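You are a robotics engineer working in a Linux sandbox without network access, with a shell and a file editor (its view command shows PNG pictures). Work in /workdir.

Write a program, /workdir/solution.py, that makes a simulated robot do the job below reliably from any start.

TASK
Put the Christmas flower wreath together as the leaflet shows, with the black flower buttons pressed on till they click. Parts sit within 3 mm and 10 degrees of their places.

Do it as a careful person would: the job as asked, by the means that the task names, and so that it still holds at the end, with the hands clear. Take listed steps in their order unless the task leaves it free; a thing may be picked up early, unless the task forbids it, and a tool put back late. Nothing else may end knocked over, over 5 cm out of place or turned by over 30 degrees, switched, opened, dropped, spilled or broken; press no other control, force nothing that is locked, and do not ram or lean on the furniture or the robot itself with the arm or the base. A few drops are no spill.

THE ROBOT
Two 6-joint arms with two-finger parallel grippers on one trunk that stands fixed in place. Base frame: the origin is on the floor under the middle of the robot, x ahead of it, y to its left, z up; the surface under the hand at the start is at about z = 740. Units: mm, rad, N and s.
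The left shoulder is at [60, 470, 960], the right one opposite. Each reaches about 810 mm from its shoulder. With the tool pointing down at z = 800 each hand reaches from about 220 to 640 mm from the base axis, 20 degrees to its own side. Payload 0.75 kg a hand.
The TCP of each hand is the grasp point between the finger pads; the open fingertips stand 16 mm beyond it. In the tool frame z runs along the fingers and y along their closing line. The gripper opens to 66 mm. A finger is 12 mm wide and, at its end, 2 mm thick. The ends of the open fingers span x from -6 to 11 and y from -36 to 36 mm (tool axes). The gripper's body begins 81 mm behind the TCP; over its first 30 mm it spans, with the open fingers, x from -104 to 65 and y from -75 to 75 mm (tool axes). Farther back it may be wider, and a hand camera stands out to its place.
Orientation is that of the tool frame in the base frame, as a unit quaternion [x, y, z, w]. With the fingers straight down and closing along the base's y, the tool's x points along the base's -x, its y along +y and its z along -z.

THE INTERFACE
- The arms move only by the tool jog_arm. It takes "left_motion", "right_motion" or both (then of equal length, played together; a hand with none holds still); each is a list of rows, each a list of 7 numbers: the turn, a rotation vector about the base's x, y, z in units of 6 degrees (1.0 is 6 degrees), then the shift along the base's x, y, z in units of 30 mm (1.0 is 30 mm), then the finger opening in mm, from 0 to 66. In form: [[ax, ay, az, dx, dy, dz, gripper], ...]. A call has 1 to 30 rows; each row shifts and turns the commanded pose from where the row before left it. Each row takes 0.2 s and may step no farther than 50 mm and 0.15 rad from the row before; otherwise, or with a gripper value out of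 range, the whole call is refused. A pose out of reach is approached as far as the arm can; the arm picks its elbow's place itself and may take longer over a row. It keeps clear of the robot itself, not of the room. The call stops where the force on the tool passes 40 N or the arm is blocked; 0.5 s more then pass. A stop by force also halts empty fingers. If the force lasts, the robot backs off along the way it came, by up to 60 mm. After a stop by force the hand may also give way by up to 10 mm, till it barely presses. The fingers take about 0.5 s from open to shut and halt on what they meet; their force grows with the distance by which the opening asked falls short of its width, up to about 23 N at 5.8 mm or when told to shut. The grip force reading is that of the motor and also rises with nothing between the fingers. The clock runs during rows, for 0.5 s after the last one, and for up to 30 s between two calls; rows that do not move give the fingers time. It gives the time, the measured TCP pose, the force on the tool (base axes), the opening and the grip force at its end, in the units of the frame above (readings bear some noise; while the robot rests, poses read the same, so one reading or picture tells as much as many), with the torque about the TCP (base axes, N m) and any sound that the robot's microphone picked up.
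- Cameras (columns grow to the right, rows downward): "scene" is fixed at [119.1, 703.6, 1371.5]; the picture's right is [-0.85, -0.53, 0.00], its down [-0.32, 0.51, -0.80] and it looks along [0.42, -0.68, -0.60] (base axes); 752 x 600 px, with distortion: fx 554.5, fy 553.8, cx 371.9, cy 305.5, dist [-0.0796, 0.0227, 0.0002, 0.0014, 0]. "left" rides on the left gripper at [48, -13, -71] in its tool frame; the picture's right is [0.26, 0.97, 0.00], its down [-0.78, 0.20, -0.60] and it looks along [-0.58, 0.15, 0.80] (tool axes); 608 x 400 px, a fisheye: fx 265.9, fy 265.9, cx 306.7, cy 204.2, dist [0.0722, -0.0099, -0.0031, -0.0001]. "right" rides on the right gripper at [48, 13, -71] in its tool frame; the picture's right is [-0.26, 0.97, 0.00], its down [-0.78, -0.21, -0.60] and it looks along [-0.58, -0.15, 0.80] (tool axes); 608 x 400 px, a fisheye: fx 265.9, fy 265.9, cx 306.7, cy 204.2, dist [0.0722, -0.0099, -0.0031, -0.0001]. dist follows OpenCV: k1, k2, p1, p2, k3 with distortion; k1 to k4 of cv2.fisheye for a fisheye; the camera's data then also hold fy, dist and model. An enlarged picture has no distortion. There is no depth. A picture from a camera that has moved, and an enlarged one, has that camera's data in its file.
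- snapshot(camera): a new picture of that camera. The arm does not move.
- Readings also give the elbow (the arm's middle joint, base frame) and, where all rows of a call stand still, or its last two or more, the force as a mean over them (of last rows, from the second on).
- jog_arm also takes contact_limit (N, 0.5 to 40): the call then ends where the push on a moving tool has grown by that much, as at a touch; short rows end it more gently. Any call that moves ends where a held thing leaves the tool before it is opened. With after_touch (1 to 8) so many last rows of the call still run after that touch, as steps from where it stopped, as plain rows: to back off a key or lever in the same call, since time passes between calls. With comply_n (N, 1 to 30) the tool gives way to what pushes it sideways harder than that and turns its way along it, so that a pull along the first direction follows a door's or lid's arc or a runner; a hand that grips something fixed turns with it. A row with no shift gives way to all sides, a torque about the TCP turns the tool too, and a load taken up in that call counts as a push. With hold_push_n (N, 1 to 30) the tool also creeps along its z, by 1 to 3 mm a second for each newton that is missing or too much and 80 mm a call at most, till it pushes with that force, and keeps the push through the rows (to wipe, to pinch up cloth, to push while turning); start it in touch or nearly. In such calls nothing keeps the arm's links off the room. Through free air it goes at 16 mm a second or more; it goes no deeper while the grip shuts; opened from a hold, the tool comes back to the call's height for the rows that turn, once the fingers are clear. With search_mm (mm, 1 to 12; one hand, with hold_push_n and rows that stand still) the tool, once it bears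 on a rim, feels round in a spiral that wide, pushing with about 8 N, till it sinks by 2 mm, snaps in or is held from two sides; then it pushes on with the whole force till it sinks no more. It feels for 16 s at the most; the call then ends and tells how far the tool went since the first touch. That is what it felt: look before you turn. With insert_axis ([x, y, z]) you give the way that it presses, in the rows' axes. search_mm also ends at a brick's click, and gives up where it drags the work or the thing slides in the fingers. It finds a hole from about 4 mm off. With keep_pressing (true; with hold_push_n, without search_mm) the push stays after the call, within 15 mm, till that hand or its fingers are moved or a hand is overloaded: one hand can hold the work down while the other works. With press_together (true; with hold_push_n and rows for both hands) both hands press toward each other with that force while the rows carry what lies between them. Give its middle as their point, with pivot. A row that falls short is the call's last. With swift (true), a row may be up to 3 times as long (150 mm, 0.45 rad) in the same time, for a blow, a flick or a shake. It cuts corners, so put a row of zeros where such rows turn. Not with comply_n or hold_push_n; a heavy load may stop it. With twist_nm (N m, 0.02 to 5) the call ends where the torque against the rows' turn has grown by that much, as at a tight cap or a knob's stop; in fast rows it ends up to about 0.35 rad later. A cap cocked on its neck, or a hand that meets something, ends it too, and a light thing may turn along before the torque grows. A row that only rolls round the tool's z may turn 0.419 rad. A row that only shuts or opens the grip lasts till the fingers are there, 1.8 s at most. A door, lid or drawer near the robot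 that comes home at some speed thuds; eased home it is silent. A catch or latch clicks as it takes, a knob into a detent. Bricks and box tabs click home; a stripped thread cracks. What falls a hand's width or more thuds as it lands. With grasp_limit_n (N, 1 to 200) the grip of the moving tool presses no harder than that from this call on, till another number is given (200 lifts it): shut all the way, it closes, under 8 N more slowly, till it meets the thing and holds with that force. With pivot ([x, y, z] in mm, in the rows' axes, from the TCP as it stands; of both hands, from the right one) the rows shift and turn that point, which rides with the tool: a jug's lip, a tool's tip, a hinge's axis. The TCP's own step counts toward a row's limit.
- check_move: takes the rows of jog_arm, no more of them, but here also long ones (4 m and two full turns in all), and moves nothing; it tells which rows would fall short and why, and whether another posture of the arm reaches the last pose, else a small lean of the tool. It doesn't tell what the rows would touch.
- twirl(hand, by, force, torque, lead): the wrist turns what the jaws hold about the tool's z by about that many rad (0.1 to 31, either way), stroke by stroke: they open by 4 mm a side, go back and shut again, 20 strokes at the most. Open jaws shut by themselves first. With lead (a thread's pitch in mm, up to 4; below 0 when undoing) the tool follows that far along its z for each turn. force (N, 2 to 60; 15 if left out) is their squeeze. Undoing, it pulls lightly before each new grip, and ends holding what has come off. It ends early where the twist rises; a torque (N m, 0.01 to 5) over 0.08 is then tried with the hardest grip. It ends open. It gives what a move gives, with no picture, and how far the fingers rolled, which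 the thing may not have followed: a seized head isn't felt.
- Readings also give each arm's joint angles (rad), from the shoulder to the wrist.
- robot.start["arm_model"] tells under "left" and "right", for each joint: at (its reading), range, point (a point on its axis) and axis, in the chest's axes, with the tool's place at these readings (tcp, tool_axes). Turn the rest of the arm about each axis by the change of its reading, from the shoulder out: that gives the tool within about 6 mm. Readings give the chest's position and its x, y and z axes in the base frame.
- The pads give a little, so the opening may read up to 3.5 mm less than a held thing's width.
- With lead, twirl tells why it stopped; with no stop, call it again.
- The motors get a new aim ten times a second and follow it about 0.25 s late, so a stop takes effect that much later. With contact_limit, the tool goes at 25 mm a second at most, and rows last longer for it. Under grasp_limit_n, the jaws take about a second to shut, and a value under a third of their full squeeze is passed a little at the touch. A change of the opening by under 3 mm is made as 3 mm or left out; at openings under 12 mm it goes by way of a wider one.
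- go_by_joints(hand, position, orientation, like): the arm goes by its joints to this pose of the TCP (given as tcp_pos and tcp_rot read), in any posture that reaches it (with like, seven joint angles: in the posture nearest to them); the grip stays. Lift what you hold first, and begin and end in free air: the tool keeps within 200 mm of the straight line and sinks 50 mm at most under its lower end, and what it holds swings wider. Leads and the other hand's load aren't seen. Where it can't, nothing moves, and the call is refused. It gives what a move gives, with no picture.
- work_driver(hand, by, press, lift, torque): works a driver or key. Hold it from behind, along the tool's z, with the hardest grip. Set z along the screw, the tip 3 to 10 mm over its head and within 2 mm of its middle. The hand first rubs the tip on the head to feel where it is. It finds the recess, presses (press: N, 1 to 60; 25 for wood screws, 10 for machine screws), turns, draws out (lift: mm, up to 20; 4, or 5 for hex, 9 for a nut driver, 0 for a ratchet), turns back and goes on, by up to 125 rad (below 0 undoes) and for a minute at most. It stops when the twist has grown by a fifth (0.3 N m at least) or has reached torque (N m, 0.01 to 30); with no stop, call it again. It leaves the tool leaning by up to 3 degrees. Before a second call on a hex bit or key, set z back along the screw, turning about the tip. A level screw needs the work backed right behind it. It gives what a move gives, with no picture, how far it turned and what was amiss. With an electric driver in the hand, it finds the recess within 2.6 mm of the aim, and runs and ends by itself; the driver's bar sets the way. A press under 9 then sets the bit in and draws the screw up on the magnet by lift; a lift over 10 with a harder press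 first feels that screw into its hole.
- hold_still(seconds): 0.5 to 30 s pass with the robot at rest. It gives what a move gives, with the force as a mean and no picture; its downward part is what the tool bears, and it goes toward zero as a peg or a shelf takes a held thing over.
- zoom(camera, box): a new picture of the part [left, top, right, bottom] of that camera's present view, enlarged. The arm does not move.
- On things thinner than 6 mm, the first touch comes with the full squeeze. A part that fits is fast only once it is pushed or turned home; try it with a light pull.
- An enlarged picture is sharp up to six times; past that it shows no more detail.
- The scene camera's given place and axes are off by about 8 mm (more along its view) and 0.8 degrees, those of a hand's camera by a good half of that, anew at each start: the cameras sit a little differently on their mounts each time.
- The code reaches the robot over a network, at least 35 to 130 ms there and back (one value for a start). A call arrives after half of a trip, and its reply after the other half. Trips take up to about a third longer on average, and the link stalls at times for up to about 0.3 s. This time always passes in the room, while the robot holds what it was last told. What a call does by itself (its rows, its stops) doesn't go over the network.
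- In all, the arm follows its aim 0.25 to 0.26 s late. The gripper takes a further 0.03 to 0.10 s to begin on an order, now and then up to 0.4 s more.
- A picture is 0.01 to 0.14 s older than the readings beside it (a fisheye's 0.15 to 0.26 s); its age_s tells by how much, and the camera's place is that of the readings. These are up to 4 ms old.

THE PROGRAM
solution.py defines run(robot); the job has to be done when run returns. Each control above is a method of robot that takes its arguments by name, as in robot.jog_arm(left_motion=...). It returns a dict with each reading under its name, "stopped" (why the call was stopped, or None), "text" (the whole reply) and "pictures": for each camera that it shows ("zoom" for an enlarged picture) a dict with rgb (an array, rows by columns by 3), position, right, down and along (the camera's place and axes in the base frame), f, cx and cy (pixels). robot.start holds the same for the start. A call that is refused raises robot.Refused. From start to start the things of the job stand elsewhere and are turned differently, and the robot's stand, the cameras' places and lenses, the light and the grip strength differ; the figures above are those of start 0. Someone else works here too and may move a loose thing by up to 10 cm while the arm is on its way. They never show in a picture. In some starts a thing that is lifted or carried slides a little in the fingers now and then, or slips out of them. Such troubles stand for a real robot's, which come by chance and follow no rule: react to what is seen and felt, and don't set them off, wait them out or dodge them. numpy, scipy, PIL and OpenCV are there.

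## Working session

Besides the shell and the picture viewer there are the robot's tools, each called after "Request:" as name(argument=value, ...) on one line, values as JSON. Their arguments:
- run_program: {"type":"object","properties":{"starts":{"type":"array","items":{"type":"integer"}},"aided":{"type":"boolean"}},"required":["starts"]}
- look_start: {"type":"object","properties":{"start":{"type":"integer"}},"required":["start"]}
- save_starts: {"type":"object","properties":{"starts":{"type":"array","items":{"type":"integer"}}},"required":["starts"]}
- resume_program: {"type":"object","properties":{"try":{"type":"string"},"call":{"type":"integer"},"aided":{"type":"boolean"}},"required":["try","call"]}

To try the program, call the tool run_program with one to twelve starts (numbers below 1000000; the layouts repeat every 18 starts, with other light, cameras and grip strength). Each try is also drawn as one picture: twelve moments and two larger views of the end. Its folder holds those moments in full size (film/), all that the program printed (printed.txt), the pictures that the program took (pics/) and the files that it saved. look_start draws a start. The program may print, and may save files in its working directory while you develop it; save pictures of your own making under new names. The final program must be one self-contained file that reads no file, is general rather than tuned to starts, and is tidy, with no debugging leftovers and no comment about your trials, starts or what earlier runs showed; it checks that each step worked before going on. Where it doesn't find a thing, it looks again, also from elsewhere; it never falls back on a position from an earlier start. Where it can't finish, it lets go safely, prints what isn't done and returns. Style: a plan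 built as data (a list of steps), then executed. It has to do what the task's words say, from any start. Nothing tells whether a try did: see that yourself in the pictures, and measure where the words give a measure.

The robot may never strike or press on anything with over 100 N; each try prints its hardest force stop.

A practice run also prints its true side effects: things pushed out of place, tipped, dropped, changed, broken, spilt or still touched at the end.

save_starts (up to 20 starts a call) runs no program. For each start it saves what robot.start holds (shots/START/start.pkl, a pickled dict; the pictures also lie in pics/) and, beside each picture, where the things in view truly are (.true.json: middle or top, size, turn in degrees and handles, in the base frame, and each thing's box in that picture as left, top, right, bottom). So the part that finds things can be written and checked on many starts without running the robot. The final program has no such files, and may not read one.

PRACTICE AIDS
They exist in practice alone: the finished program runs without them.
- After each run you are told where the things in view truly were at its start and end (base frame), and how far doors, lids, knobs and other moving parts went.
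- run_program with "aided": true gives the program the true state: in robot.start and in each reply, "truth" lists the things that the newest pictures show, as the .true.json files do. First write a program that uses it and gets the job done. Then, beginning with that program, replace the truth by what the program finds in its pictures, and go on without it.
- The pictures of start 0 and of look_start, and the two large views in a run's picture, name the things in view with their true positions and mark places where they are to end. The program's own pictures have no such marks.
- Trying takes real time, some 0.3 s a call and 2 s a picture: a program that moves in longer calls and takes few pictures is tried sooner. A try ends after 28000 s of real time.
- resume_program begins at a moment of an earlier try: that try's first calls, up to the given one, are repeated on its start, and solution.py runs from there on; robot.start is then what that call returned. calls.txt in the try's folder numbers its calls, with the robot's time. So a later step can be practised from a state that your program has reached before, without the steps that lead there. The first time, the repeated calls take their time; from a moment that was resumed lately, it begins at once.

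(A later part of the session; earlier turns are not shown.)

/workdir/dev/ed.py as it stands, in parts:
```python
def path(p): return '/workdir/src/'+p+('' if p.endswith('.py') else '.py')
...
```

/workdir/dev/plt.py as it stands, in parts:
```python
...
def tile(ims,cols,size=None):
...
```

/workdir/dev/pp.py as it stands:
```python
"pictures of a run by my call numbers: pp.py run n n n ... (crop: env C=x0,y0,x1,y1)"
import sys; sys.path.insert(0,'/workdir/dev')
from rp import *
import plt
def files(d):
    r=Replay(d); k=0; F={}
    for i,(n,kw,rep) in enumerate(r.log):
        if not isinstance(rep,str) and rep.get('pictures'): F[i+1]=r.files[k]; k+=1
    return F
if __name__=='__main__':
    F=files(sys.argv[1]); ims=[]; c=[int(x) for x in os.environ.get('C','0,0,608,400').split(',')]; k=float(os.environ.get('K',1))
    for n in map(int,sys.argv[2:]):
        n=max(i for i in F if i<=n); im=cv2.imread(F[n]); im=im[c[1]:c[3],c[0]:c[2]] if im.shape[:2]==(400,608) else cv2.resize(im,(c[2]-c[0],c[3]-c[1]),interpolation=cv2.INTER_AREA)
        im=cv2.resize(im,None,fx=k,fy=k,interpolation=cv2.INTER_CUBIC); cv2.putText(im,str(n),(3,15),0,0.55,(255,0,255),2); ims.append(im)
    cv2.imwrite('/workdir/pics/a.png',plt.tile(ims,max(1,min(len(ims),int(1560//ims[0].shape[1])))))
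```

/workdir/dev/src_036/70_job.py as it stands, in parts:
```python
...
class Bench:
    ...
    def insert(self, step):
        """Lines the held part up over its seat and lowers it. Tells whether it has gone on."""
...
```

Request:
run_program(starts=[199,200,201,202,204,205,206,208,211,212,213,215])

```text
start 199: the program ran to its end; ended at 1458 s after 936 calls; force stops 0; side effects: none; picture: runs/036_start199/film.png
truly, at the start (base frame, mm): wreath ring middle [434.0, 46.0, 759.0], turned -87.0 degrees; wooden leaf pair middle [305.0, 444.0, 760.0], turned -176.0 degrees; pink wooden flower middle [480.0, 395.0, 760.0], turned 94.0 degrees; holly collar middle [355.0, -251.0, 761.0], turned 133.0 degrees; red battery candle middle [517.0, -177.0, 794.0], turned 103.0 degrees; wooden leaf pair middle [310.0, 380.0, 760.0], turned -176.0 degrees; orange wooden flower middle [398.0, 453.0, 760.0], turned 119.0 degrees; holly collar middle [379.0, -349.0, 761.0], turned 133.0 degrees; red battery candle middle [531.0, -232.0, 794.0], turned 103.0 degrees; wooden leaf pair middle [315.0, 317.0, 760.0], turned -176.0 degrees; teal wooden flower middle [408.0, 325.0, 760.0], turned 144.0 degrees; holly collar middle [443.0, -230.0, 761.0], turned 133.0 degrees; red battery candle middle [544.0, -286.0, 794.0], turned 103.0 degrees; wooden leaf pair middle [320.0, 253.0, 760.0], turned -176.0 degrees; yellow wooden flower middle [488.0, 266.0, 760.0], turned 169.0 degrees; holly collar middle [466.0, -328.0, 761.0], turned 133.0 degrees
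truly, at the end (base frame, mm): wreath ring middle [367.0, -41.0, 759.0], turned -32.0 degrees; wooden leaf pair middle [290.0, 20.0, 758.0], turned -162.0 degrees; pink wooden flower middle [323.0, -113.0, 766.0], turned 22.0 degrees; holly collar middle [467.0, -9.0, 759.0], turned -47.0 degrees; red battery candle middle [278.0, -53.0, 801.0], turned 90.0 degrees; wooden leaf pair middle [322.0, -114.0, 758.0], turned 108.0 degrees; orange wooden flower middle [456.0, -83.0, 766.0], turned -32.0 degrees; holly collar middle [351.0, 64.0, 759.0], turned 43.0 degrees; red battery candle middle [395.0, -126.0, 801.0], turned 163.0 degrees; wooden leaf pair middle [455.0, -82.0, 758.0], turned 18.0 degrees; teal wooden flower middle [424.0, 50.0, 766.0], turned -85.0 degrees; holly collar middle [278.0, -54.0, 759.0], turned -167.0 degrees; red battery candle middle [350.0, 63.0, 801.0], turned 115.0 degrees; wooden leaf pair middle [424.0, 51.0, 758.0], turned -72.0 degrees; yellow wooden flower middle [289.0, 19.0, 766.0], turned -140.0 degrees; holly collar middle [395.0, -126.0, 759.0], turned -77.0 degrees
The wreath is complete.

start 200: the program ran to its end; ended at 1656 s after 1060 calls; force stops 0; side effects: none; picture: runs/036_start200/film.png
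truly, at the start (base frame, mm): wreath ring middle [488.0, -1.0, 759.0], turned -93.0 degrees; wooden leaf pair middle [355.0, 399.0, 760.0], turned -180.0 degrees; pink wooden flower middle [525.0, 337.0, 760.0], turned 90.0 degrees; holly collar middle [335.0, -240.0, 761.0], turned 119.0 degrees; red battery candle middle [510.0, -210.0, 794.0], turned 89.0 degrees; wooden leaf pair middle [355.0, 335.0, 760.0], turned -180.0 degrees; orange wooden flower middle [448.0, 400.0, 760.0], turned 115.0 degrees; holly collar middle [332.0, -340.0, 761.0], turned 119.0 degrees; red battery candle middle [509.0, -266.0, 794.0], turned 89.0 degrees; wooden leaf pair middle [355.0, 271.0, 760.0], turned -180.0 degrees; teal wooden flower middle [448.0, 272.0, 760.0], turned 140.0 degrees; holly collar middle [425.0, -242.0, 761.0], turned 119.0 degrees; red battery candle middle [508.0, -322.0, 794.0], turned 89.0 degrees; wooden leaf pair middle [355.0, 207.0, 760.0], turned -180.0 degrees; yellow wooden flower middle [523.0, 207.0, 760.0], turned 165.0 degrees; holly collar middle [422.0, -342.0, 761.0], turned 119.0 degrees
truly, at the end (base frame, mm): wreath ring middle [387.0, -28.0, 759.0], turned 133.0 degrees; wooden leaf pair middle [449.0, 30.0, 758.0], turned 93.0 degrees; pink wooden flower middle [451.0, 29.0, 766.0], turned -29.0 degrees; holly collar middle [383.0, 61.0, 759.0], turned -92.0 degrees; red battery candle middle [374.0, -132.0, 801.0], turned 55.0 degrees; wooden leaf pair middle [444.0, -107.0, 758.0], turned 3.0 degrees; orange wooden flower middle [312.0, 37.0, 766.0], turned 133.0 degrees; holly collar middle [475.0, -40.0, 759.0], turned -2.0 degrees; red battery candle middle [282.0, -32.0, 801.0], turned -155.0 degrees; wooden leaf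 pair middle [313.0, 36.0, 758.0], turned 3.0 degrees; teal wooden flower middle [306.0, -102.0, 766.0], turned -135.0 degrees; holly collar middle [282.0, -32.0, 759.0], turned 119.0 degrees; red battery candle middle [475.0, -39.0, 801.0], turned 72.0 degrees; wooden leaf pair middle [307.0, -101.0, 758.0], turned -87.0 degrees; yellow wooden flower middle [446.0, -106.0, 766.0], turned 24.0 degrees; holly collar middle [374.0, -132.0, 759.0], turned -152.0 degrees
The wreath is complete.

start 201: the program ran to its end; ended at 1264 s after 846 calls; force stops 0; side effects: none; picture: runs/036_start201/film.png
truly, at the start (base frame, mm): wreath ring middle [518.0, 57.0, 759.0], turned 86.0 degrees; wooden leaf pair middle [347.0, 469.0, 760.0], turned -178.0 degrees; pink wooden flower middle [519.0, 412.0, 760.0], turned 92.0 degrees; holly collar middle [359.0, -216.0, 761.0], turned 137.0 degrees; red battery candle middle [517.0, -133.0, 794.0], turned 107.0 degrees; wooden leaf pair middle [349.0, 405.0, 760.0], turned -178.0 degrees; orange wooden flower middle [440.0, 473.0, 760.0], turned 117.0 degrees; holly collar middle [388.0, -312.0, 761.0], turned 137.0 degrees; red battery candle middle [533.0, -187.0, 794.0], turned 107.0 degrees; wooden leaf pair middle [351.0, 341.0, 760.0], turned -178.0 degrees; teal wooden flower middle [444.0, 345.0, 760.0], turned 142.0 degrees; holly collar middle [445.0, -190.0, 761.0], turned 137.0 degrees; red battery candle middle [549.0, -240.0, 794.0], turned 107.0 degrees; wooden leaf pair middle [353.0, 277.0, 760.0], turned -178.0 degrees; yellow wooden flower middle [521.0, 283.0, 760.0], turned 167.0 degrees; holly collar middle [474.0, -286.0, 761.0], turned 137.0 degrees
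truly, at the end (base frame, mm): wreath ring middle [386.0, 27.0, 759.0], turned -172.0 degrees; wooden leaf pair middle [402.0, -80.0, 758.0], turned 147.0 degrees; pink wooden flower middle [372.0, 111.0, 766.0], turned -116.0 degrees; holly collar middle [330.0, -61.0, 759.0], turned -127.0 degrees; red battery candle middle [330.0, -61.0, 801.0], turned 177.0 degrees; wooden leaf pair middle [292.0, 2.0, 758.0], turned -121.0 degrees; orange wooden flower middle [290.0, 2.0, 766.0], turned -172.0 degrees; holly collar middle [466.0, -41.0, 759.0], turned -156.0 degrees; red battery candle middle [466.0, -42.0, 801.0], turned 119.0 degrees; wooden leaf pair middle [484.0, 31.0, 758.0], turned 59.0 degrees; teal wooden flower middle [400.0, -78.0, 766.0], turned 133.0 degrees; holly collar middle [445.0, 95.0, 759.0], turned 54.0 degrees; wooden leaf pair middle [373.0, 112.0, 758.0], turned -31.0 degrees; yellow wooden flower middle [483.0, 32.0, 766.0], turned 80.0 degrees; holly collar middle [310.0, 74.0, 759.0], turned 24.0 degrees; red battery candle middle [445.0, 95.0, 801.0], turned 87.0 degrees
The wreath is complete.

start 202: the program ran to its end; ended at 1197 s after 834 calls; force stops 0; side effects: none; picture: runs/036_start202/film.png
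truly, at the start (base frame, mm): wreath ring middle [475.0, 12.0, 759.0], turned 15.0 degrees; wooden leaf pair middle [346.0, 442.0, 760.0], turned -179.0 degrees; pink wooden flower middle [517.0, 383.0, 760.0], turned 91.0 degrees; holly collar middle [345.0, -240.0, 761.0], turned 120.0 degrees; red battery candle middle [520.0, -206.0, 794.0], turned 90.0 degrees; wooden leaf pair middle [347.0, 378.0, 760.0], turned -179.0 degrees; orange wooden flower middle [439.0, 446.0, 760.0], turned 116.0 degrees; holly collar middle [345.0, -340.0, 761.0], turned 120.0 degrees; red battery candle middle [520.0, -262.0, 794.0], turned 90.0 degrees; wooden leaf pair middle [348.0, 314.0, 760.0], turned -179.0 degrees; teal wooden flower middle [441.0, 317.0, 760.0], turned 141.0 degrees; holly collar middle [435.0, -240.0, 761.0], turned 120.0 degrees; red battery candle middle [520.0, -318.0, 794.0], turned 90.0 degrees; wooden leaf pair middle [349.0, 250.0, 760.0], turned -179.0 degrees; yellow wooden flower middle [517.0, 254.0, 760.0], turned 166.0 degrees; holly collar middle [435.0, -340.0, 761.0], turned 120.0 degrees
truly, at the end (base frame, mm): wreath ring middle [370.0, -42.0, 759.0], turned -42.0 degrees; wooden leaf pair middle [443.0, 38.0, 758.0], turned 98.0 degrees; pink wooden flower middle [311.0, -105.0, 766.0], turned 157.0 degrees; holly collar middle [373.0, 63.0, 759.0], turned -26.0 degrees; red battery candle middle [383.0, -130.0, 801.0], turned 62.0 degrees; wooden leaf pair middle [306.0, 31.0, 758.0], turned -172.0 degrees; orange wooden flower middle [451.0, -100.0, 766.0], turned -42.0 degrees; holly collar middle [474.0, -29.0, 759.0], turned -56.0 degrees; red battery candle middle [281.0, -39.0, 801.0], turned 48.0 degrees; wooden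 leaf pair middle [313.0, -106.0, 758.0], turned 98.0 degrees; teal wooden flower middle [444.0, 39.0, 766.0], turned 48.0 degrees; holly collar middle [383.0, -131.0, 759.0], turned 94.0 degrees; red battery candle middle [475.0, -29.0, 801.0], turned 79.0 degrees; wooden leaf pair middle [450.0, -99.0, 758.0], turned -172.0 degrees; yellow wooden flower middle [304.0, 30.0, 766.0], turned -151.0 degrees; holly collar middle [281.0, -39.0, 759.0], turned 63.0 degrees
The wreath is complete.

start 204: the program ran to its end; ended at 1606 s after 1091 calls; force stops 0; side effects: none; picture: runs/036_start204/film.png
truly, at the start (base frame, mm): wreath ring middle [441.0, 91.0, 759.0], turned -88.0 degrees; wooden leaf pair middle [318.0, 514.0, 760.0], turned 179.0 degrees; pink wooden flower middle [487.0, 448.0, 760.0], turned 89.0 degrees; holly collar middle [363.0, -131.0, 761.0], turned 118.0 degrees; red battery candle middle [540.0, -105.0, 794.0], turned 88.0 degrees; wooden leaf pair middle [317.0, 450.0, 760.0], turned 179.0 degrees; orange wooden flower middle [411.0, 514.0, 760.0], turned 114.0 degrees; holly collar middle [359.0, -231.0, 761.0], turned 118.0 degrees; red battery candle middle [537.0, -161.0, 794.0], turned 88.0 degrees; wooden leaf pair middle [316.0, 386.0, 760.0], turned 179.0 degrees; teal wooden flower middle [408.0, 385.0, 760.0], turned 139.0 degrees; holly collar middle [453.0, -135.0, 761.0], turned 118.0 degrees; red battery candle middle [535.0, -217.0, 794.0], turned 88.0 degrees; wooden leaf pair middle [315.0, 322.0, 760.0], turned 179.0 degrees; yellow wooden flower middle [483.0, 319.0, 760.0], turned 164.0 degrees; holly collar middle [449.0, -235.0, 761.0], turned 118.0 degrees
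truly, at the end (base frame, mm): wreath ring middle [397.0, 91.0, 759.0], turned -116.0 degrees; wooden leaf pair middle [319.0, 129.0, 758.0], turned 24.0 degrees; pink wooden flower middle [320.0, 127.0, 766.0], turned -62.0 degrees; holly collar middle [316.0, 54.0, 759.0], turned 80.0 degrees; red battery candle middle [315.0, 54.0, 801.0], turned 106.0 degrees; wooden leaf pair middle [449.0, 174.0, 758.0], turned 114.0 degrees; orange wooden flower middle [366.0, 0.0, 766.0], turned 29.0 degrees; holly collar middle [498.0, 119.0, 759.0], turned -100.0 degrees; red battery candle middle [439.0, -5.0, 801.0], turned -45.0 degrees; wooden leaf pair middle [494.0, 45.0, 758.0], turned 24.0 degrees; teal wooden flower middle [496.0, 44.0, 766.0], turned -24.0 degrees; holly collar middle [375.0, 178.0, 759.0], turned -10.0 degrees; red battery candle middle [375.0, 178.0, 801.0], turned 29.0 degrees; wooden leaf pair middle [365.0, -1.0, 758.0], turned -67.0 degrees; yellow wooden flower middle [447.0, 175.0, 766.0], turned 136.0 degrees; holly collar middle [439.0, -5.0, 759.0], turned 170.0 degrees
The wreath is complete.

start 205: the program ran to its end; ended at 1685 s after 1104 calls; force stops 0; side effects: none; picture: runs/036_start205/film.png
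truly, at the start (base frame, mm): wreath ring middle [479.0, 58.0, 759.0], turned 16.0 degrees; wooden leaf pair middle [412.0, 479.0, 760.0], turned 178.0 degrees; pink wooden flower middle [579.0, 411.0, 760.0], turned 88.0 degrees; holly collar middle [391.0, -186.0, 761.0], turned 120.0 degrees; red battery candle middle [566.0, -150.0, 794.0], turned 90.0 degrees; wooden leaf pair middle [409.0, 415.0, 760.0], turned 178.0 degrees; orange wooden flower middle [505.0, 477.0, 760.0], turned 113.0 degrees; holly collar middle [392.0, -286.0, 761.0], turned 120.0 degrees; red battery candle middle [566.0, -206.0, 794.0], turned 90.0 degrees; wooden leaf pair middle [407.0, 351.0, 760.0], turned 178.0 degrees; teal wooden flower middle [500.0, 349.0, 760.0], turned 138.0 degrees; holly collar middle [481.0, -185.0, 761.0], turned 120.0 degrees; red battery candle middle [567.0, -262.0, 794.0], turned 90.0 degrees; wooden leaf pair middle [405.0, 287.0, 760.0], turned 178.0 degrees; yellow wooden flower middle [573.0, 282.0, 760.0], turned 163.0 degrees; holly collar middle [482.0, -285.0, 761.0], turned 120.0 degrees
truly, at the end (base frame, mm): wreath ring middle [424.0, 25.0, 759.0], turned 105.0 degrees; wooden leaf pair middle [438.0, -72.0, 758.0], turned 155.0 degrees; pink wooden flower middle [508.0, 45.0, 766.0], turned -54.0 degrees; holly collar middle [365.0, -61.0, 759.0], turned -179.0 degrees; red battery candle middle [330.0, 71.0, 801.0], turned 121.0 degrees; wooden leaf pair middle [320.0, -2.0, 758.0], turned -115.0 degrees; orange wooden flower middle [388.0, 114.0, 766.0], turned -111.0 degrees; holly collar middle [330.0, 71.0, 759.0], turned 31.0 degrees; red battery candle middle [497.0, -27.0, 801.0], turned 105.0 degrees; wooden leaf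 pair middle [389.0, 116.0, 758.0], turned -24.0 degrees; teal wooden flower middle [318.0, -3.0, 766.0], turned -165.0 degrees; holly collar middle [463.0, 106.0, 759.0], turned -60.0 degrees; red battery candle middle [463.0, 106.0, 801.0], turned 30.0 degrees; wooden leaf pair middle [508.0, 47.0, 758.0], turned 65.0 degrees; yellow wooden flower middle [438.0, -73.0, 766.0], turned -76.0 degrees; holly collar middle [498.0, -27.0, 759.0], turned -150.0 degrees
The wreath is complete.

start 206: the program ran to its end; ended at 1374 s after 921 calls; force stops 0; side effects: none; picture: runs/036_start206/film.png
truly, at the start (base frame, mm): wreath ring middle [497.0, 39.0, 759.0], turned -77.0 degrees; wooden leaf pair middle [402.0, 467.0, 760.0], turned 176.0 degrees; pink wooden flower middle [567.0, 392.0, 760.0], turned 86.0 degrees; holly collar middle [378.0, -202.0, 761.0], turned 122.0 degrees; red battery candle middle [552.0, -161.0, 794.0], turned 92.0 degrees; wooden leaf pair middle [397.0, 403.0, 760.0], turned 176.0 degrees; orange wooden flower middle [495.0, 462.0, 760.0], turned 111.0 degrees; holly collar middle [382.0, -302.0, 761.0], turned 122.0 degrees; red battery candle middle [554.0, -217.0, 794.0], turned 92.0 degrees; wooden leaf pair middle [392.0, 340.0, 760.0], turned 176.0 degrees; teal wooden flower middle [485.0, 334.0, 760.0], turned 136.0 degrees; holly collar middle [468.0, -199.0, 761.0], turned 122.0 degrees; red battery candle middle [556.0, -273.0, 794.0], turned 92.0 degrees; wooden leaf pair middle [387.0, 276.0, 760.0], turned 176.0 degrees; yellow wooden flower middle [555.0, 263.0, 760.0], turned 161.0 degrees; holly collar middle [472.0, -299.0, 761.0], turned 122.0 degrees
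truly, at the end (base frame, mm): wreath ring middle [416.0, 19.0, 759.0], turned 7.0 degrees; wooden leaf pair middle [319.0, 18.0, 758.0], turned -123.0 degrees; pink wooden flower middle [427.0, -65.0, 766.0], turned 61.0 degrees; holly collar middle [355.0, -46.0, 759.0], turned 172.0 degrees; red battery candle middle [355.0, -46.0, 801.0], turned 83.0 degrees; wooden leaf pair middle [511.0, 42.0, 758.0], turned 57.0 degrees; orange wooden flower middle [512.0, 42.0, 766.0], turned 6.0 degrees; holly collar middle [491.0, -30.0, 759.0], turned -157.0 degrees; red battery candle middle [491.0, -30.0, 801.0], turned 112.0 degrees; wooden leaf pair middle [427.0, -67.0, 758.0], turned -33.0 degrees; teal wooden flower middle [404.0, 125.0, 766.0], turned -46.0 degrees; holly collar middle [474.0, 106.0, 759.0], turned -9.0 degrees; red battery candle middle [338.0, 90.0, 801.0], turned 113.0 degrees; wooden leaf pair middle [403.0, 126.0, 758.0], turned -31.0 degrees; yellow wooden flower middle [318.0, 17.0, 766.0], turned -100.0 degrees; holly collar middle [339.0, 90.0, 759.0], turned 22.0 degrees
The wreath is complete.

start 208: the program ran to its end; ended at 1385 s after 985 calls; force stops 0; side effects: none; picture: runs/036_start208/film.png
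truly, at the start (base frame, mm): wreath ring middle [512.0, 94.0, 759.0], turned -12.0 degrees; wooden leaf pair middle [350.0, 526.0, 760.0], turned -180.0 degrees; pink wooden flower middle [520.0, 464.0, 760.0], turned 90.0 degrees; holly collar middle [329.0, -144.0, 761.0], turned 118.0 degrees; red battery candle middle [506.0, -117.0, 794.0], turned 88.0 degrees; wooden leaf pair middle [350.0, 462.0, 760.0], turned -180.0 degrees; orange wooden flower middle [443.0, 528.0, 760.0], turned 115.0 degrees; holly collar middle [325.0, -244.0, 761.0], turned 118.0 degrees; red battery candle middle [503.0, -173.0, 794.0], turned 88.0 degrees; wooden leaf pair middle [350.0, 398.0, 760.0], turned -180.0 degrees; teal wooden flower middle [443.0, 399.0, 760.0], turned 140.0 degrees; holly collar middle [419.0, -148.0, 761.0], turned 118.0 degrees; red battery candle middle [501.0, -229.0, 794.0], turned 88.0 degrees; wooden leaf pair middle [350.0, 334.0, 760.0], turned -180.0 degrees; yellow wooden flower middle [518.0, 335.0, 760.0], turned 165.0 degrees; holly collar middle [415.0, -248.0, 761.0], turned 118.0 degrees
truly, at the end (base frame, mm): wreath ring middle [383.0, 56.0, 759.0], turned 106.0 degrees; wooden leaf pair middle [465.0, 80.0, 758.0], turned 66.0 degrees; pink wooden flower middle [466.0, 79.0, 766.0], turned -56.0 degrees; holly collar middle [457.0, 7.0, 759.0], turned -148.0 degrees; red battery candle middle [325.0, -31.0, 801.0], turned 75.0 degrees; wooden leaf pair middle [399.0, -40.0, 758.0], turned -25.0 degrees; orange wooden flower middle [345.0, 145.0, 766.0], turned -108.0 degrees; holly collar middle [287.0, 100.0, 759.0], turned 30.0 degrees; wooden leaf pair middle [279.0, 27.0, 758.0], turned -114.0 degrees; teal wooden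 flower middle [281.0, 28.0, 766.0], turned 52.0 degrees; holly collar middle [419.0, 139.0, 759.0], turned -118.0 degrees; red battery candle middle [457.0, 7.0, 801.0], turned 76.0 degrees; wooden leaf pair middle [346.0, 147.0, 758.0], turned -23.0 degrees; yellow wooden flower middle [400.0, -40.0, 766.0], turned 2.0 degrees; holly collar middle [326.0, -31.0, 759.0], turned 122.0 degrees; red battery candle middle [419.0, 139.0, 801.0], turned 90.0 degrees
The wreath is complete.

start 211: the program ran to its end; ended at 1352 s after 918 calls; force stops 0; side effects: none; picture: runs/036_start211/film.png
truly, at the start (base frame, mm): wreath ring middle [426.0, -63.0, 759.0], turned -93.0 degrees; wooden leaf pair middle [314.0, 375.0, 760.0], turned 174.0 degrees; pink wooden flower middle [477.0, 295.0, 760.0], turned 84.0 degrees; holly collar middle [306.0, -292.0, 761.0], turned 119.0 degrees; red battery candle middle [482.0, -260.0, 794.0], turned 89.0 degrees; wooden leaf pair middle [308.0, 311.0, 760.0], turned 174.0 degrees; orange wooden flower middle [407.0, 367.0, 760.0], turned 109.0 degrees; holly collar middle [305.0, -392.0, 761.0], turned 119.0 degrees; red battery candle middle [481.0, -316.0, 794.0], turned 89.0 degrees; wooden leaf pair middle [301.0, 247.0, 760.0], turned 174.0 degrees; teal wooden flower middle [393.0, 239.0, 760.0], turned 134.0 degrees; holly collar middle [396.0, -293.0, 761.0], turned 119.0 degrees; red battery candle middle [481.0, -372.0, 794.0], turned 89.0 degrees; wooden leaf pair middle [295.0, 184.0, 760.0], turned 174.0 degrees; yellow wooden flower middle [462.0, 167.0, 760.0], turned 159.0 degrees; holly collar middle [395.0, -393.0, 761.0], turned 119.0 degrees
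truly, at the end (base frame, mm): wreath ring middle [381.0, -55.0, 759.0], turned 15.0 degrees; wooden leaf pair middle [352.0, 49.0, 758.0], turned 155.0 degrees; pink wooden flower middle [404.0, -136.0, 766.0], turned 70.0 degrees; holly collar middle [425.0, 40.0, 759.0], turned -179.0 degrees; red battery candle middle [330.0, -128.0, 801.0], turned 14.0 degrees; wooden leaf pair middle [284.0, -70.0, 758.0], turned 66.0 degrees; orange wooden flower middle [473.0, -18.0, 766.0], turned 16.0 degrees; holly collar middle [462.0, -92.0, 759.0], turned -89.0 degrees; red battery candle middle [293.0, 4.0, 801.0], turned 73.0 degrees; wooden leaf pair middle [471.0, -19.0, 758.0], turned 66.0 degrees; teal wooden flower middle [352.0, 51.0, 766.0], turned 106.0 degrees; holly collar middle [293.0, 3.0, 759.0], turned -150.0 degrees; red battery candle middle [462.0, -92.0, 801.0], turned 60.0 degrees; wooden leaf pair middle [404.0, -137.0, 758.0], turned 156.0 degrees; yellow wooden flower middle [284.0, -71.0, 766.0], turned -94.0 degrees; holly collar middle [330.0, -129.0, 759.0], turned -180.0 degrees
The wreath is complete.

start 212: the program ran to its end; ended at 1434 s after 1004 calls; force stops 0; side effects: none; picture: runs/036_start212/film.png
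truly, at the start (base frame, mm): wreath ring middle [513.0, 59.0, 759.0], turned 178.0 degrees; wooden leaf pair middle [341.0, 486.0, 760.0], turned -179.0 degrees; pink wooden flower middle [512.0, 427.0, 760.0], turned 91.0 degrees; holly collar middle [313.0, -178.0, 761.0], turned 117.0 degrees; red battery candle middle [489.0, -152.0, 794.0], turned 87.0 degrees; wooden leaf pair middle [342.0, 422.0, 760.0], turned -179.0 degrees; orange wooden flower middle [434.0, 489.0, 760.0], turned 116.0 degrees; holly collar middle [308.0, -278.0, 761.0], turned 117.0 degrees; red battery candle middle [487.0, -208.0, 794.0], turned 87.0 degrees; wooden leaf pair middle [344.0, 358.0, 760.0], turned -179.0 degrees; teal wooden flower middle [436.0, 361.0, 760.0], turned 141.0 degrees; holly collar middle [403.0, -182.0, 761.0], turned 117.0 degrees; red battery candle middle [484.0, -264.0, 794.0], turned 87.0 degrees; wooden leaf pair middle [345.0, 294.0, 760.0], turned -179.0 degrees; yellow wooden flower middle [513.0, 298.0, 760.0], turned 166.0 degrees; holly collar middle [398.0, -282.0, 761.0], turned 117.0 degrees
truly, at the end (base frame, mm): wreath ring middle [373.0, 33.0, 759.0], turned 9.0 degrees; wooden leaf pair middle [467.0, 59.0, 758.0], turned -119.0 degrees; pink wooden flower middle [387.0, -50.0, 766.0], turned 64.0 degrees; holly collar middle [428.0, 123.0, 759.0], turned -125.0 degrees; red battery candle middle [314.0, -34.0, 801.0], turned 103.0 degrees; wooden leaf pair middle [275.0, 29.0, 758.0], turned -121.0 degrees; orange wooden flower middle [468.0, 60.0, 766.0], turned 9.0 degrees; holly collar middle [450.0, -12.0, 759.0], turned -96.0 degrees; red battery candle middle [450.0, -13.0, 801.0], turned 66.0 degrees; wooden leaf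 pair middle [356.0, 140.0, 758.0], turned 149.0 degrees; teal wooden flower middle [357.0, 139.0, 766.0], turned -46.0 degrees; holly collar middle [314.0, -35.0, 759.0], turned 54.0 degrees; red battery candle middle [293.0, 101.0, 801.0], turned 130.0 degrees; wooden leaf pair middle [386.0, -52.0, 758.0], turned 149.0 degrees; yellow wooden flower middle [275.0, 28.0, 766.0], turned -99.0 degrees; holly collar middle [293.0, 101.0, 759.0], turned 83.0 degrees
The wreath is complete.

start 213: the program ran to its end; ended at 1574 s after 1035 calls; force stops 0; side effects: none; picture: runs/036_start213/film.png
truly, at the start (base frame, mm): wreath ring middle [438.0, 117.0, 759.0], turned -177.0 degrees; wooden leaf pair middle [358.0, 517.0, 760.0], turned -178.0 degrees; pink wooden flower middle [530.0, 461.0, 760.0], turned 92.0 degrees; holly collar middle [358.0, -123.0, 761.0], turned 109.0 degrees; red battery candle middle [537.0, -122.0, 794.0], turned 79.0 degrees; wooden leaf pair middle [361.0, 453.0, 760.0], turned -178.0 degrees; orange wooden flower middle [451.0, 522.0, 760.0], turned 117.0 degrees; holly collar middle [340.0, -221.0, 761.0], turned 109.0 degrees; red battery candle middle [526.0, -177.0, 794.0], turned 79.0 degrees; wooden leaf pair middle [363.0, 389.0, 760.0], turned -178.0 degrees; teal wooden flower middle [456.0, 394.0, 760.0], turned 142.0 degrees; holly collar middle [447.0, -140.0, 761.0], turned 109.0 degrees; red battery candle middle [516.0, -232.0, 794.0], turned 79.0 degrees; wooden leaf pair middle [365.0, 325.0, 760.0], turned -178.0 degrees; yellow wooden flower middle [534.0, 332.0, 760.0], turned 167.0 degrees; holly collar middle [428.0, -238.0, 761.0], turned 109.0 degrees
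truly, at the end (base frame, mm): wreath ring middle [394.0, 94.0, 759.0], turned -119.0 degrees; wooden leaf pair middle [319.0, 136.0, 758.0], turned -161.0 degrees; pink wooden flower middle [320.0, 135.0, 766.0], turned -65.0 degrees; holly collar middle [310.0, 63.0, 759.0], turned 76.0 degrees; wooden leaf pair middle [356.0, 4.0, 758.0], turned 110.0 degrees; orange wooden flower middle [354.0, 2.0, 766.0], turned -119.0 degrees; holly collar middle [497.0, 115.0, 759.0], turned -105.0 degrees; red battery candle middle [429.0, -5.0, 801.0], turned 99.0 degrees; wooden leaf pair middle [488.0, 41.0, 758.0], turned -160.0 degrees; teal wooden flower middle [487.0, 41.0, 766.0], turned -172.0 degrees; holly collar middle [377.0, 182.0, 759.0], turned -14.0 degrees; red battery candle middle [377.0, 182.0, 801.0], turned 39.0 degrees; wooden leaf pair middle [451.0, 173.0, 758.0], turned -69.0 degrees; yellow wooden flower middle [451.0, 172.0, 766.0], turned -83.0 degrees; holly collar middle [430.0, -5.0, 759.0], turned 165.0 degrees; red battery candle middle [497.0, 115.0, 801.0], turned -78.0 degrees
The wreath is complete.

start 215: the program ran to its end; ended at 1264 s after 864 calls; force stops 1, the hardest at 45 N; side effects: none; picture: runs/036_start215/film.png
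truly, at the start (base frame, mm): wreath ring middle [392.0, 81.0, 759.0], turned -169.0 degrees; wooden leaf pair middle [300.0, 476.0, 760.0], turned -180.0 degrees; pink wooden flower middle [470.0, 414.0, 760.0], turned 90.0 degrees; holly collar middle [303.0, -192.0, 761.0], turned 127.0 degrees; red battery candle middle [473.0, -137.0, 794.0], turned 97.0 degrees; wooden leaf pair middle [300.0, 412.0, 760.0], turned -180.0 degrees; orange wooden flower middle [393.0, 478.0, 760.0], turned 115.0 degrees; holly collar middle [316.0, -291.0, 761.0], turned 127.0 degrees; red battery candle middle [480.0, -192.0, 794.0], turned 97.0 degrees; wooden leaf pair middle [300.0, 348.0, 760.0], turned -180.0 degrees; teal wooden flower middle [393.0, 349.0, 760.0], turned 140.0 degrees; holly collar middle [393.0, -181.0, 761.0], turned 127.0 degrees; red battery candle middle [487.0, -248.0, 794.0], turned 97.0 degrees; wooden leaf pair middle [300.0, 284.0, 760.0], turned -180.0 degrees; yellow wooden flower middle [468.0, 285.0, 760.0], turned 165.0 degrees; holly collar middle [405.0, -280.0, 761.0], turned 127.0 degrees
truly, at the end (base frame, mm): wreath ring middle [327.0, 16.0, 759.0], turned 70.0 degrees; wooden leaf pair middle [408.0, -13.0, 758.0], turned 30.0 degrees; pink wooden flower middle [407.0, -12.0, 766.0], turned 124.0 degrees; holly collar middle [229.0, -20.0, 759.0], turned 26.0 degrees; red battery candle middle [229.0, -21.0, 801.0], turned -168.0 degrees; wooden leaf pair middle [350.0, 111.0, 758.0], turned -59.0 degrees; orange wooden flower middle [349.0, 110.0, 766.0], turned -148.0 degrees; holly collar middle [404.0, 61.0, 759.0], turned -34.0 degrees; red battery candle middle [357.0, -68.0, 801.0], turned 178.0 degrees; wooden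 leaf pair middle [283.0, -71.0, 758.0], turned -59.0 degrees; teal wooden flower middle [227.0, 54.0, 766.0], turned 16.0 degrees; holly collar middle [357.0, -68.0, 759.0], turned 175.0 degrees; red battery candle middle [276.0, 108.0, 801.0], turned 87.0 degrees; wooden leaf pair middle [226.0, 54.0, 758.0], turned -150.0 degrees; yellow wooden flower middle [285.0, -71.0, 766.0], turned -38.0 degrees; holly collar middle [276.0, 109.0, 759.0], turned 115.0 degrees
The wreath is complete.
```

```bash
cd /workdir && for s in 199 200 201 202 204 205 206 208 211 212 213 215; do echo "== $s  snaps: $(grep -c HEARD runs/036_start$s/notes.txt)"; grep -E "TROUBLE|STOP|REFUSED|Error|cpu|spot|HEARD" runs/036_start$s/notes.txt | cut -c1-150; done; ls runs/036_start215
```

```text
== 199  snaps: 4
[409 639] HEARD snap
[447 697] HEARD snap
[484 753] HEARD snap
[529 821] TROUBLE the button is not where it was
[566 875] TROUBLE the button is not where it was
[620 950] HEARD snap
[936 1458] cpu 81.00
== 200  snaps: 4
[416 613] HEARD snap
[461 681] HEARD snap
[544 801] HEARD snap
[580 856] HEARD snap
[813 1237] TROUBLE the collar does not go on
[823 1252] spot (420-520j) 106.02
[1060 1656] cpu 78.17
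== 201  snaps: 4
[373 570] HEARD snap
[403 612] HEARD snap
[437 664] HEARD snap
[504 757] HEARD snap
[846 1264] cpu 76.87
== 202  snaps: 4
[389 550] HEARD snap
[421 593] HEARD snap
[482 673] HEARD snap
[513 721] HEARD snap
[834 1197] cpu 74.88
== 204  snaps: 4
[330 488] HEARD snap
[363 535] HEARD snap
[369 542] TROUBLE the button is not where it was
[413 603] HEARD snap
[467 675] HEARD snap
[989 1441] TROUBLE the candle does not go on
[999 1456] spot (420-480j) 80.00
[1091 1606] cpu 95.87
== 205  snaps: 4
[409 620] HEARD snap
[436 658] HEARD snap
[495 748] TROUBLE the button is not where it was
[528 800] spot (410+590j) 67.20
[571 868] HEARD snap
[603 920] spot (420+600j) 86.00
[638 974] spot (420+600j) 86.00
[673 1025] HEARD snap
[1104 1685] cpu 109.71
== 206  snaps: 4
[362 549] HEARD snap
[394 595] HEARD snap
[469 698] HEARD snap
[528 783] spot (410+570j) 66.00
[567 845] HEARD snap
[921 1374] cpu 84.88
== 208  snaps: 4
[344 470] HEARD snap
[364 496] spot (420+660j) 88.00
[393 538] spot (420+650j) 80.00
[425 581] HEARD snap
[452 614] HEARD snap
[526 720] HEARD snap
[985 1385] cpu 95.35
== 211  snaps: 4
[392 577] spot (420+530j) 83.19
[421 618] spot (420+530j) 84.10
[453 664] HEARD snap
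[482 704] HEARD snap
[557 806] HEARD snap
[577 833] spot (420+520j) 111.46
[613 886] HEARD snap
[866 1284] TROUBLE the candle does not sit in its place
[918 1352] cpu 76.34
== 212  snaps: 4
[365 523] HEARD snap
[399 568] HEARD snap
[462 636] TROUBLE the button does not go on
[472 650] spot (420+610j) 82.22
[527 733] HEARD snap
[593 836] spot (420+610j) 84.00
[630 887] HEARD snap
[1004 1434] cpu 100.06
== 213  snaps: 4
[319 479] HEARD snap
[345 516] HEARD snap
[358 538] TROUBLE the hand was stopped on its way down
[399 601] spot (420+640j) 82.00
[444 675] HEARD snap
[498 750] HEARD snap
[1035 1574] cpu 100.96
== 215  snaps: 4
[358 527] HEARD snap
[368 546] STOP jog_arm stopped in row 9 (left hand): the force on the tool passed its limit at 45 N (the readings are from after the stop); the comman
[368 546] TROUBLE the hand was stopped on its way down
[410 606] HEARD snap
[443 651] HEARD snap
[499 724] HEARD snap
[864 1264] cpu 74.14
calls.txt
film
film.png
floor115.png
floor280.png
floor461.png
floor548.png
floor659.png
floor717.png
log.pkl
notes.txt
pics
printed.txt
solution.py
```

View /workdir/runs/036_start215/film.png

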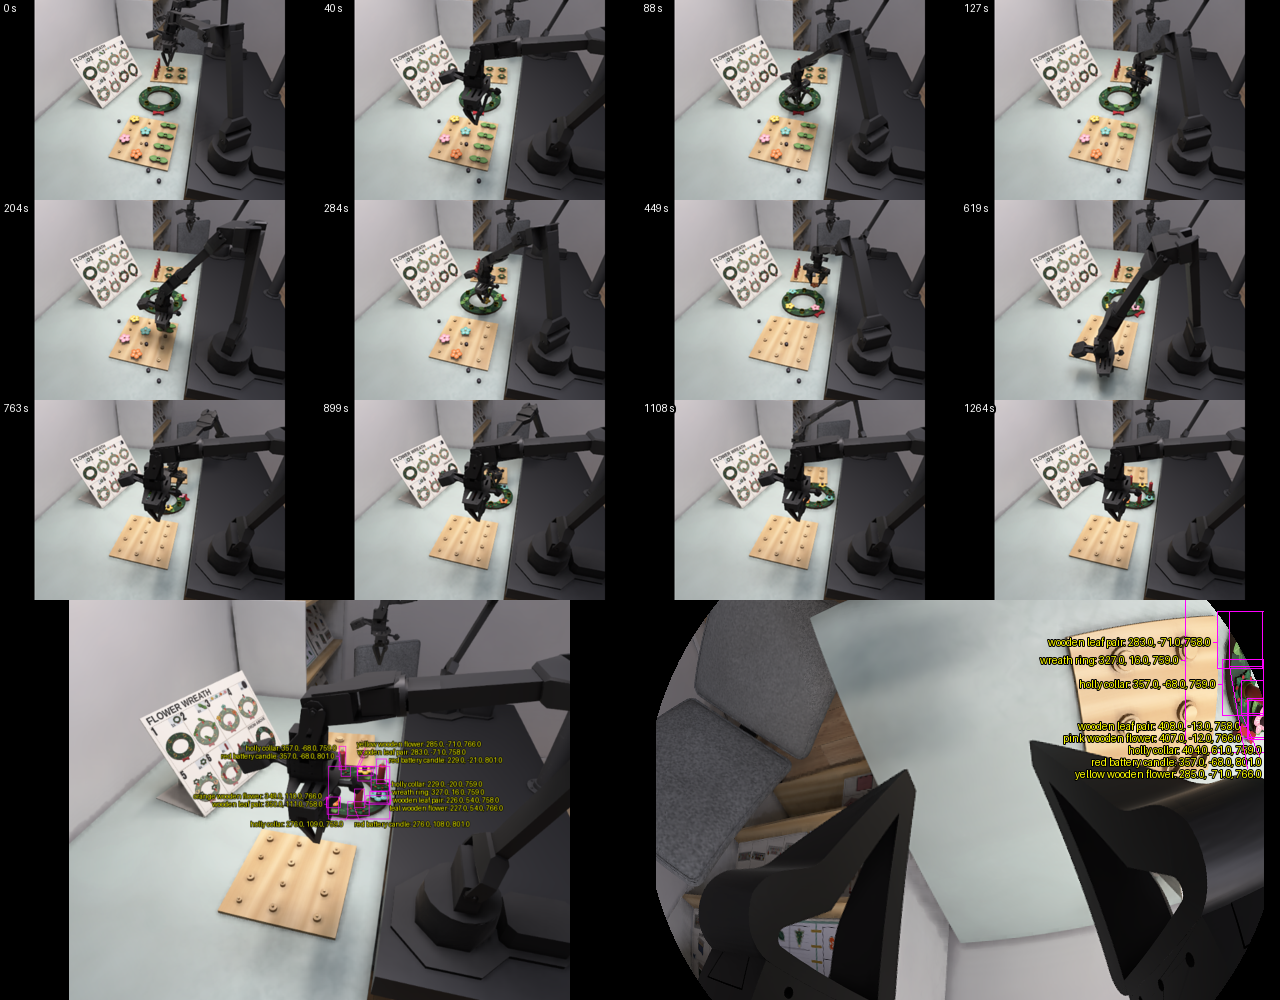

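```bash
cd /workdir && awk -F'[][ ]' '$2>=359 && $2<=385' runs/036_start215/notes.txt | grep -v colour | cut -c1-190; ls runs/036_start215/film; python3 dev/pp.py 036_start215 362 363 365 366 367 372
```

```text
[361 530] STEP button None [ -0.  -97.5  16.    0.    0.  -90. ] 459.55
[361 530] pose cost 1.20 None
[364 536] found button None [329.29 528.13 736.25   0.04   0.04   0.57] 0.97
[365 536] ways [ 0.81  0.81  0.81  0.81  0.81  0.81  0.81  0.81  0.44  0.45  0.45  0.45  1.    1.    1.    1.    1.    1.    1.    1.   -1.   -1.   -1.   -1.  ]
[365 536] see [328.42 527.94 739.5    1.05  -0.74 -12.91] 0.81 [0.1  0.09 0.29 0.01 0.01 0.08]
[365 536] pose cost 11.49 None
[366 541] land [ 1.21 -0.18  4.12 -1.97 -7.08  0.78] [ 1.48  0.43  1.57  3.4  -4.62  2.83]
[367 543] land [ 0.73  0.03  3.92 -3.89 -7.25 -9.42] [ 1.97  0.36  3.22  2.61 -7.45  3.14]
[368 546] STOP jog_arm stopped in row 9 (left hand): the force on the tool passed its limit at 45 N (the readings are from after the stop); the commanded pose is now the measured one []
[368 546] land [-0.23  0.4   4.05 -3.47  0.91 -3.71] [  2.26   0.37   4.78   1.05 -10.35  -0.62]
[368 546] TROUBLE the hand was stopped on its way down
[373 554] ring [362.63  97.14 754.46   0.06   0.13 143.98] q 0.75 377 marks 158 234 [0.17 0.15 0.3  0.45 0.46 0.2 ]
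[376 559] found button None [346.54 173.2  743.26  -0.03  -0.01  -0.63] 0.55
[376 559] found button None [278.27 132.22 751.34   0.05   0.03  -0.33] 1.00
[376 559] found button None [323.17 518.83 739.23   0.16   0.09   0.36] 1.00
[376 559] found button None [366.22 402.03 738.1    0.12   0.22   0.27] 1.00
[379 562] found button None [545.7  302.23 735.82  -0.1   -0.29  -0.35] 0.99
[382 567] ring [361.66  96.72 754.11  -0.1    0.07 144.99] q 0.76 300 marks 125 165 [0.13 0.14 0.18 0.33 0.3  0.16]
[382 567] REVIEW
[382 567] CHECK flower [ 0.31  0.36  0.11  0.23  0.43 -1.63] 0.89 187
[382 567] CHECK flower [-0.49  0.38  0.69  0.09  0.26  0.01] 0.76 166
[382 567] CHECK flower [ 0.02  0.04  0.71 -0.16  0.11  0.01] 0.78 171
[382 567] STEP button None [ -0.  -97.5  16.    0.    0.  -90. ] 462.78
[382 567] pose cost 0.44 None
[385 572] found button None [372.45 408.17 743.32  -0.01   0.09  -0.13] 0.98
00_0s.png
01_40s.png
02_88s.png
03_127s.png
04_204s.png
05_284s.png
06_449s.png
07_619s.png
08_763s.png
09_899s.png
10_1108s.png
11_1264s.png
```

View /workdir/pics/a.png

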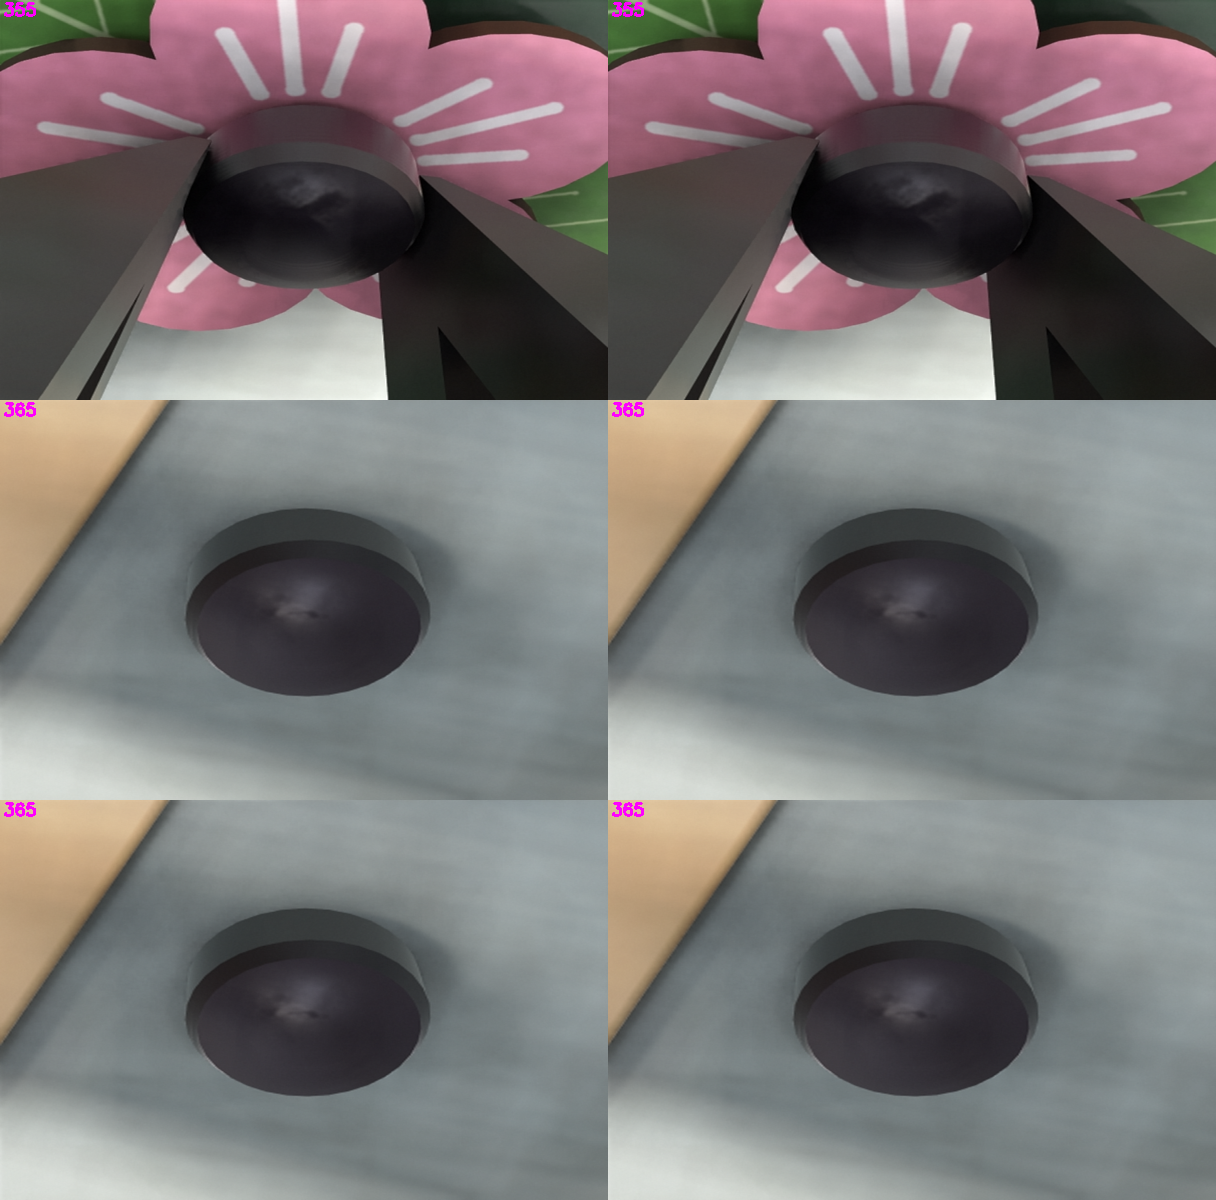

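```bash
cd /workdir && cat dev/rp.py; grep -n "STEP\|see \|pose cost\|at grip\|land" runs/036_start215/notes.txt | awk -F'[][ ]' '$2>=405 && $2<=432' | cut -c1-170; echo; awk -F'[][ ]' '$2>=345 && $2<=360' runs/036_start213/notes.txt | grep -v colour | cut -c1-190
```

```text
"replay helpers"
import pickle,cv2,numpy as np,glob,sys,os
sys.path[:0]=['/workdir','/workdir/dev']
class End(BaseException): pass
class Refused(Exception): pass
def load(d):
    first,log=pickle.load(open(f'/workdir/runs/{d}/log.pkl','rb')); return first,log
def pic(f,meta):
    p=dict(meta); p['rgb']=cv2.imread(f)[:,:,::-1].copy(); return p
class Replay:
    Refused=Refused
    def __init__(s,d,stop=None,base=0):
        s.d=d; s.start,s.log=load(d); s.i=0; s.stop=stop or len(s.log); s.k=0
        n=sum(len(r.get('pictures') or ()) for _,_,r in s.log if not isinstance(r,str))
        s.files=sorted(glob.glob(f'/workdir/runs/{d}/pics/*.png'),key=lambda f:int(os.path.basename(f).split('_')[0]))[-n:]
    def __getattr__(s,name):
        def call(**k):
            if s.i>=s.stop: raise End()
            n,kk,r=s.log[s.i]; s.i+=1
            if n!=name: print('DIVERGED at',s.i,n,name); raise End()
            if isinstance(r,str): raise Refused(r)
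            r=dict(r)
            if r.get('pictures'): r['pictures']={c:pic(s.files[s.k],m) for c,m in r['pictures'].items()}; s.k+=1
            return r
        return call
def draw(S,v,model,T,im=None,k=1,col=(255,0,255)):
    if im is None: im=cv2.resize(v.rgb[:,:,::-1],None,fx=k,fy=k,interpolation=cv2.INTER_CUBIC)
    E=model(S.apply(S.inv(T),v.T[:3,3])); uv=v.project(S.apply(T,E[:,:3])); ok=(E[:,12]>0)&v.shows(uv)
    for u in (uv[ok]+.5)*k-.5: cv2.circle(im,(int(u[0]*16),int(u[1]*16)),11,col,-1,cv2.LINE_AA,4)
    return im
437:[413 609] STEP button None [ 0.  97.5 16.   0.   0.  90. ] 523.41
438:[413 609] pose cost 1.18 None
441:[417 614] see [328.51 527.88 739.46   0.94  -0.81 -12.62] 0.82 [0.1  0.08 0.29 0.01 0.01 0.08]
442:[417 614] pose cost 9.75 None
443:[418 619] land [ 1.17 -0.64 -0.02  0.23 -3.41  1.55] [ 0.79  0.57  1.13  3.31 -3.15  1.29]
444:[419 622] land [ 0.2  -0.1   0.39  2.43  0.48  1.46] [ 1.26  0.31  1.13  3.41 -4.52  1.91]
445:[420 622] at grip [ 0.21  2.06 -0.73] [ 1.47 -0.74  0.62] 0.79
446:[421 624] land [-0.56  0.08  0.06 -5.35  2.86 -0.69] [ 1.34  0.27  1.28  4.38 -4.33  2.5 ]
447:[422 624] at grip [0.82 0.12 0.04] [ 1.89 -0.9  -0.6 ] 0.82
451:[429 637] land [-1.87  0.37 -1.18 -2.03  2.74 -3.85] [ 1.12  0.3   1.31  2.24 -3.18  2.22]
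452:[430 640] land [-1.26  0.51 -0.88 -0.27  3.86 -1.16] [ 0.37  0.45  0.83  1.42 -2.09  0.68]
453:[431 642] land [-0.07 -0.28 -0.09 -4.43 -0.89 -0.94] [-0.13  0.66  0.48  1.32 -0.54  0.22]

[345 516] HEARD snap
[345 516] push 5.00 14.90 [393.31 229.36 774.3   -0.42   0.83 -33.58]
[348 520] STEP button None [ -0.  -97.5  16.    0.    0.  -90. ] 534.93
[348 520] pose cost 0.14 None
[351 524] found button None [574.37 393.2  745.62   0.     0.01   0.26] 0.78
[352 524] ways [ 0.51  0.51  0.5   0.51  0.55  0.55  0.55  0.55  0.55  0.56  0.55  0.56 -0.   -0.   -0.   -0.    0.    0.    0.    0.    0.    0.   -0.    0.01]
[352 524] see [ 582.04  396.94  746.46   54.64  -71.35 -142.64] 0.56 [0.2  0.08 0.52 0.02 0.02 0.01]
[352 524] pose cost 18.62 0.52
[355 530] found button None [575.21 403.41 736.7    0.09   0.14  -0.07] 0.97
[356 530] ways [0.72 0.72 0.72 0.73 0.72 0.71 0.72 0.72 0.71 0.69 0.71 0.33 0.04 0.05 0.05 0.04 0.05 0.05 0.05 0.05 0.05 0.05 0.04 1.  ]
[356 530] see [ 579.03  406.88  742.8    55.01  -67.98 -140.97] 0.73 [0.25 0.29 0.3  0.02 0.02 0.01]
[356 530] pose cost 12.10 0.52
[357 536] land [ 0.72 -0.24  6.49  5.3   1.45 -2.59] [ 1.    0.53  1.99  2.5  -5.52  0.97]
[358 538] land [ 1.32  0.36  6.39  0.59 -3.17 -2.43] [ 1.29  0.44  4.39  4.62 -4.94 -0.06]
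[358 538] TROUBLE the hand was stopped on its way down
```

```bash
cd /workdir && python3 - <<'E'
import sys; sys.path.insert(0,'dev')
from pp import *
ims=[]
for run,ns in (('036_start215',[364,376,416]),('036_start213',[351,354,355])):
    F=files(run)
    for n in ns:
        n=max(i for i in F if i<=n); im=cv2.resize(cv2.imread(F[n]),(608,400)); cv2.putText(im,run[-3:]+' '+str(n),(3,15),0,0.55,(255,0,255),2); ims.append(im)
cv2.imwrite('pics/a.png',plt.tile(ims,2))
E
```

```text
(no output)
```

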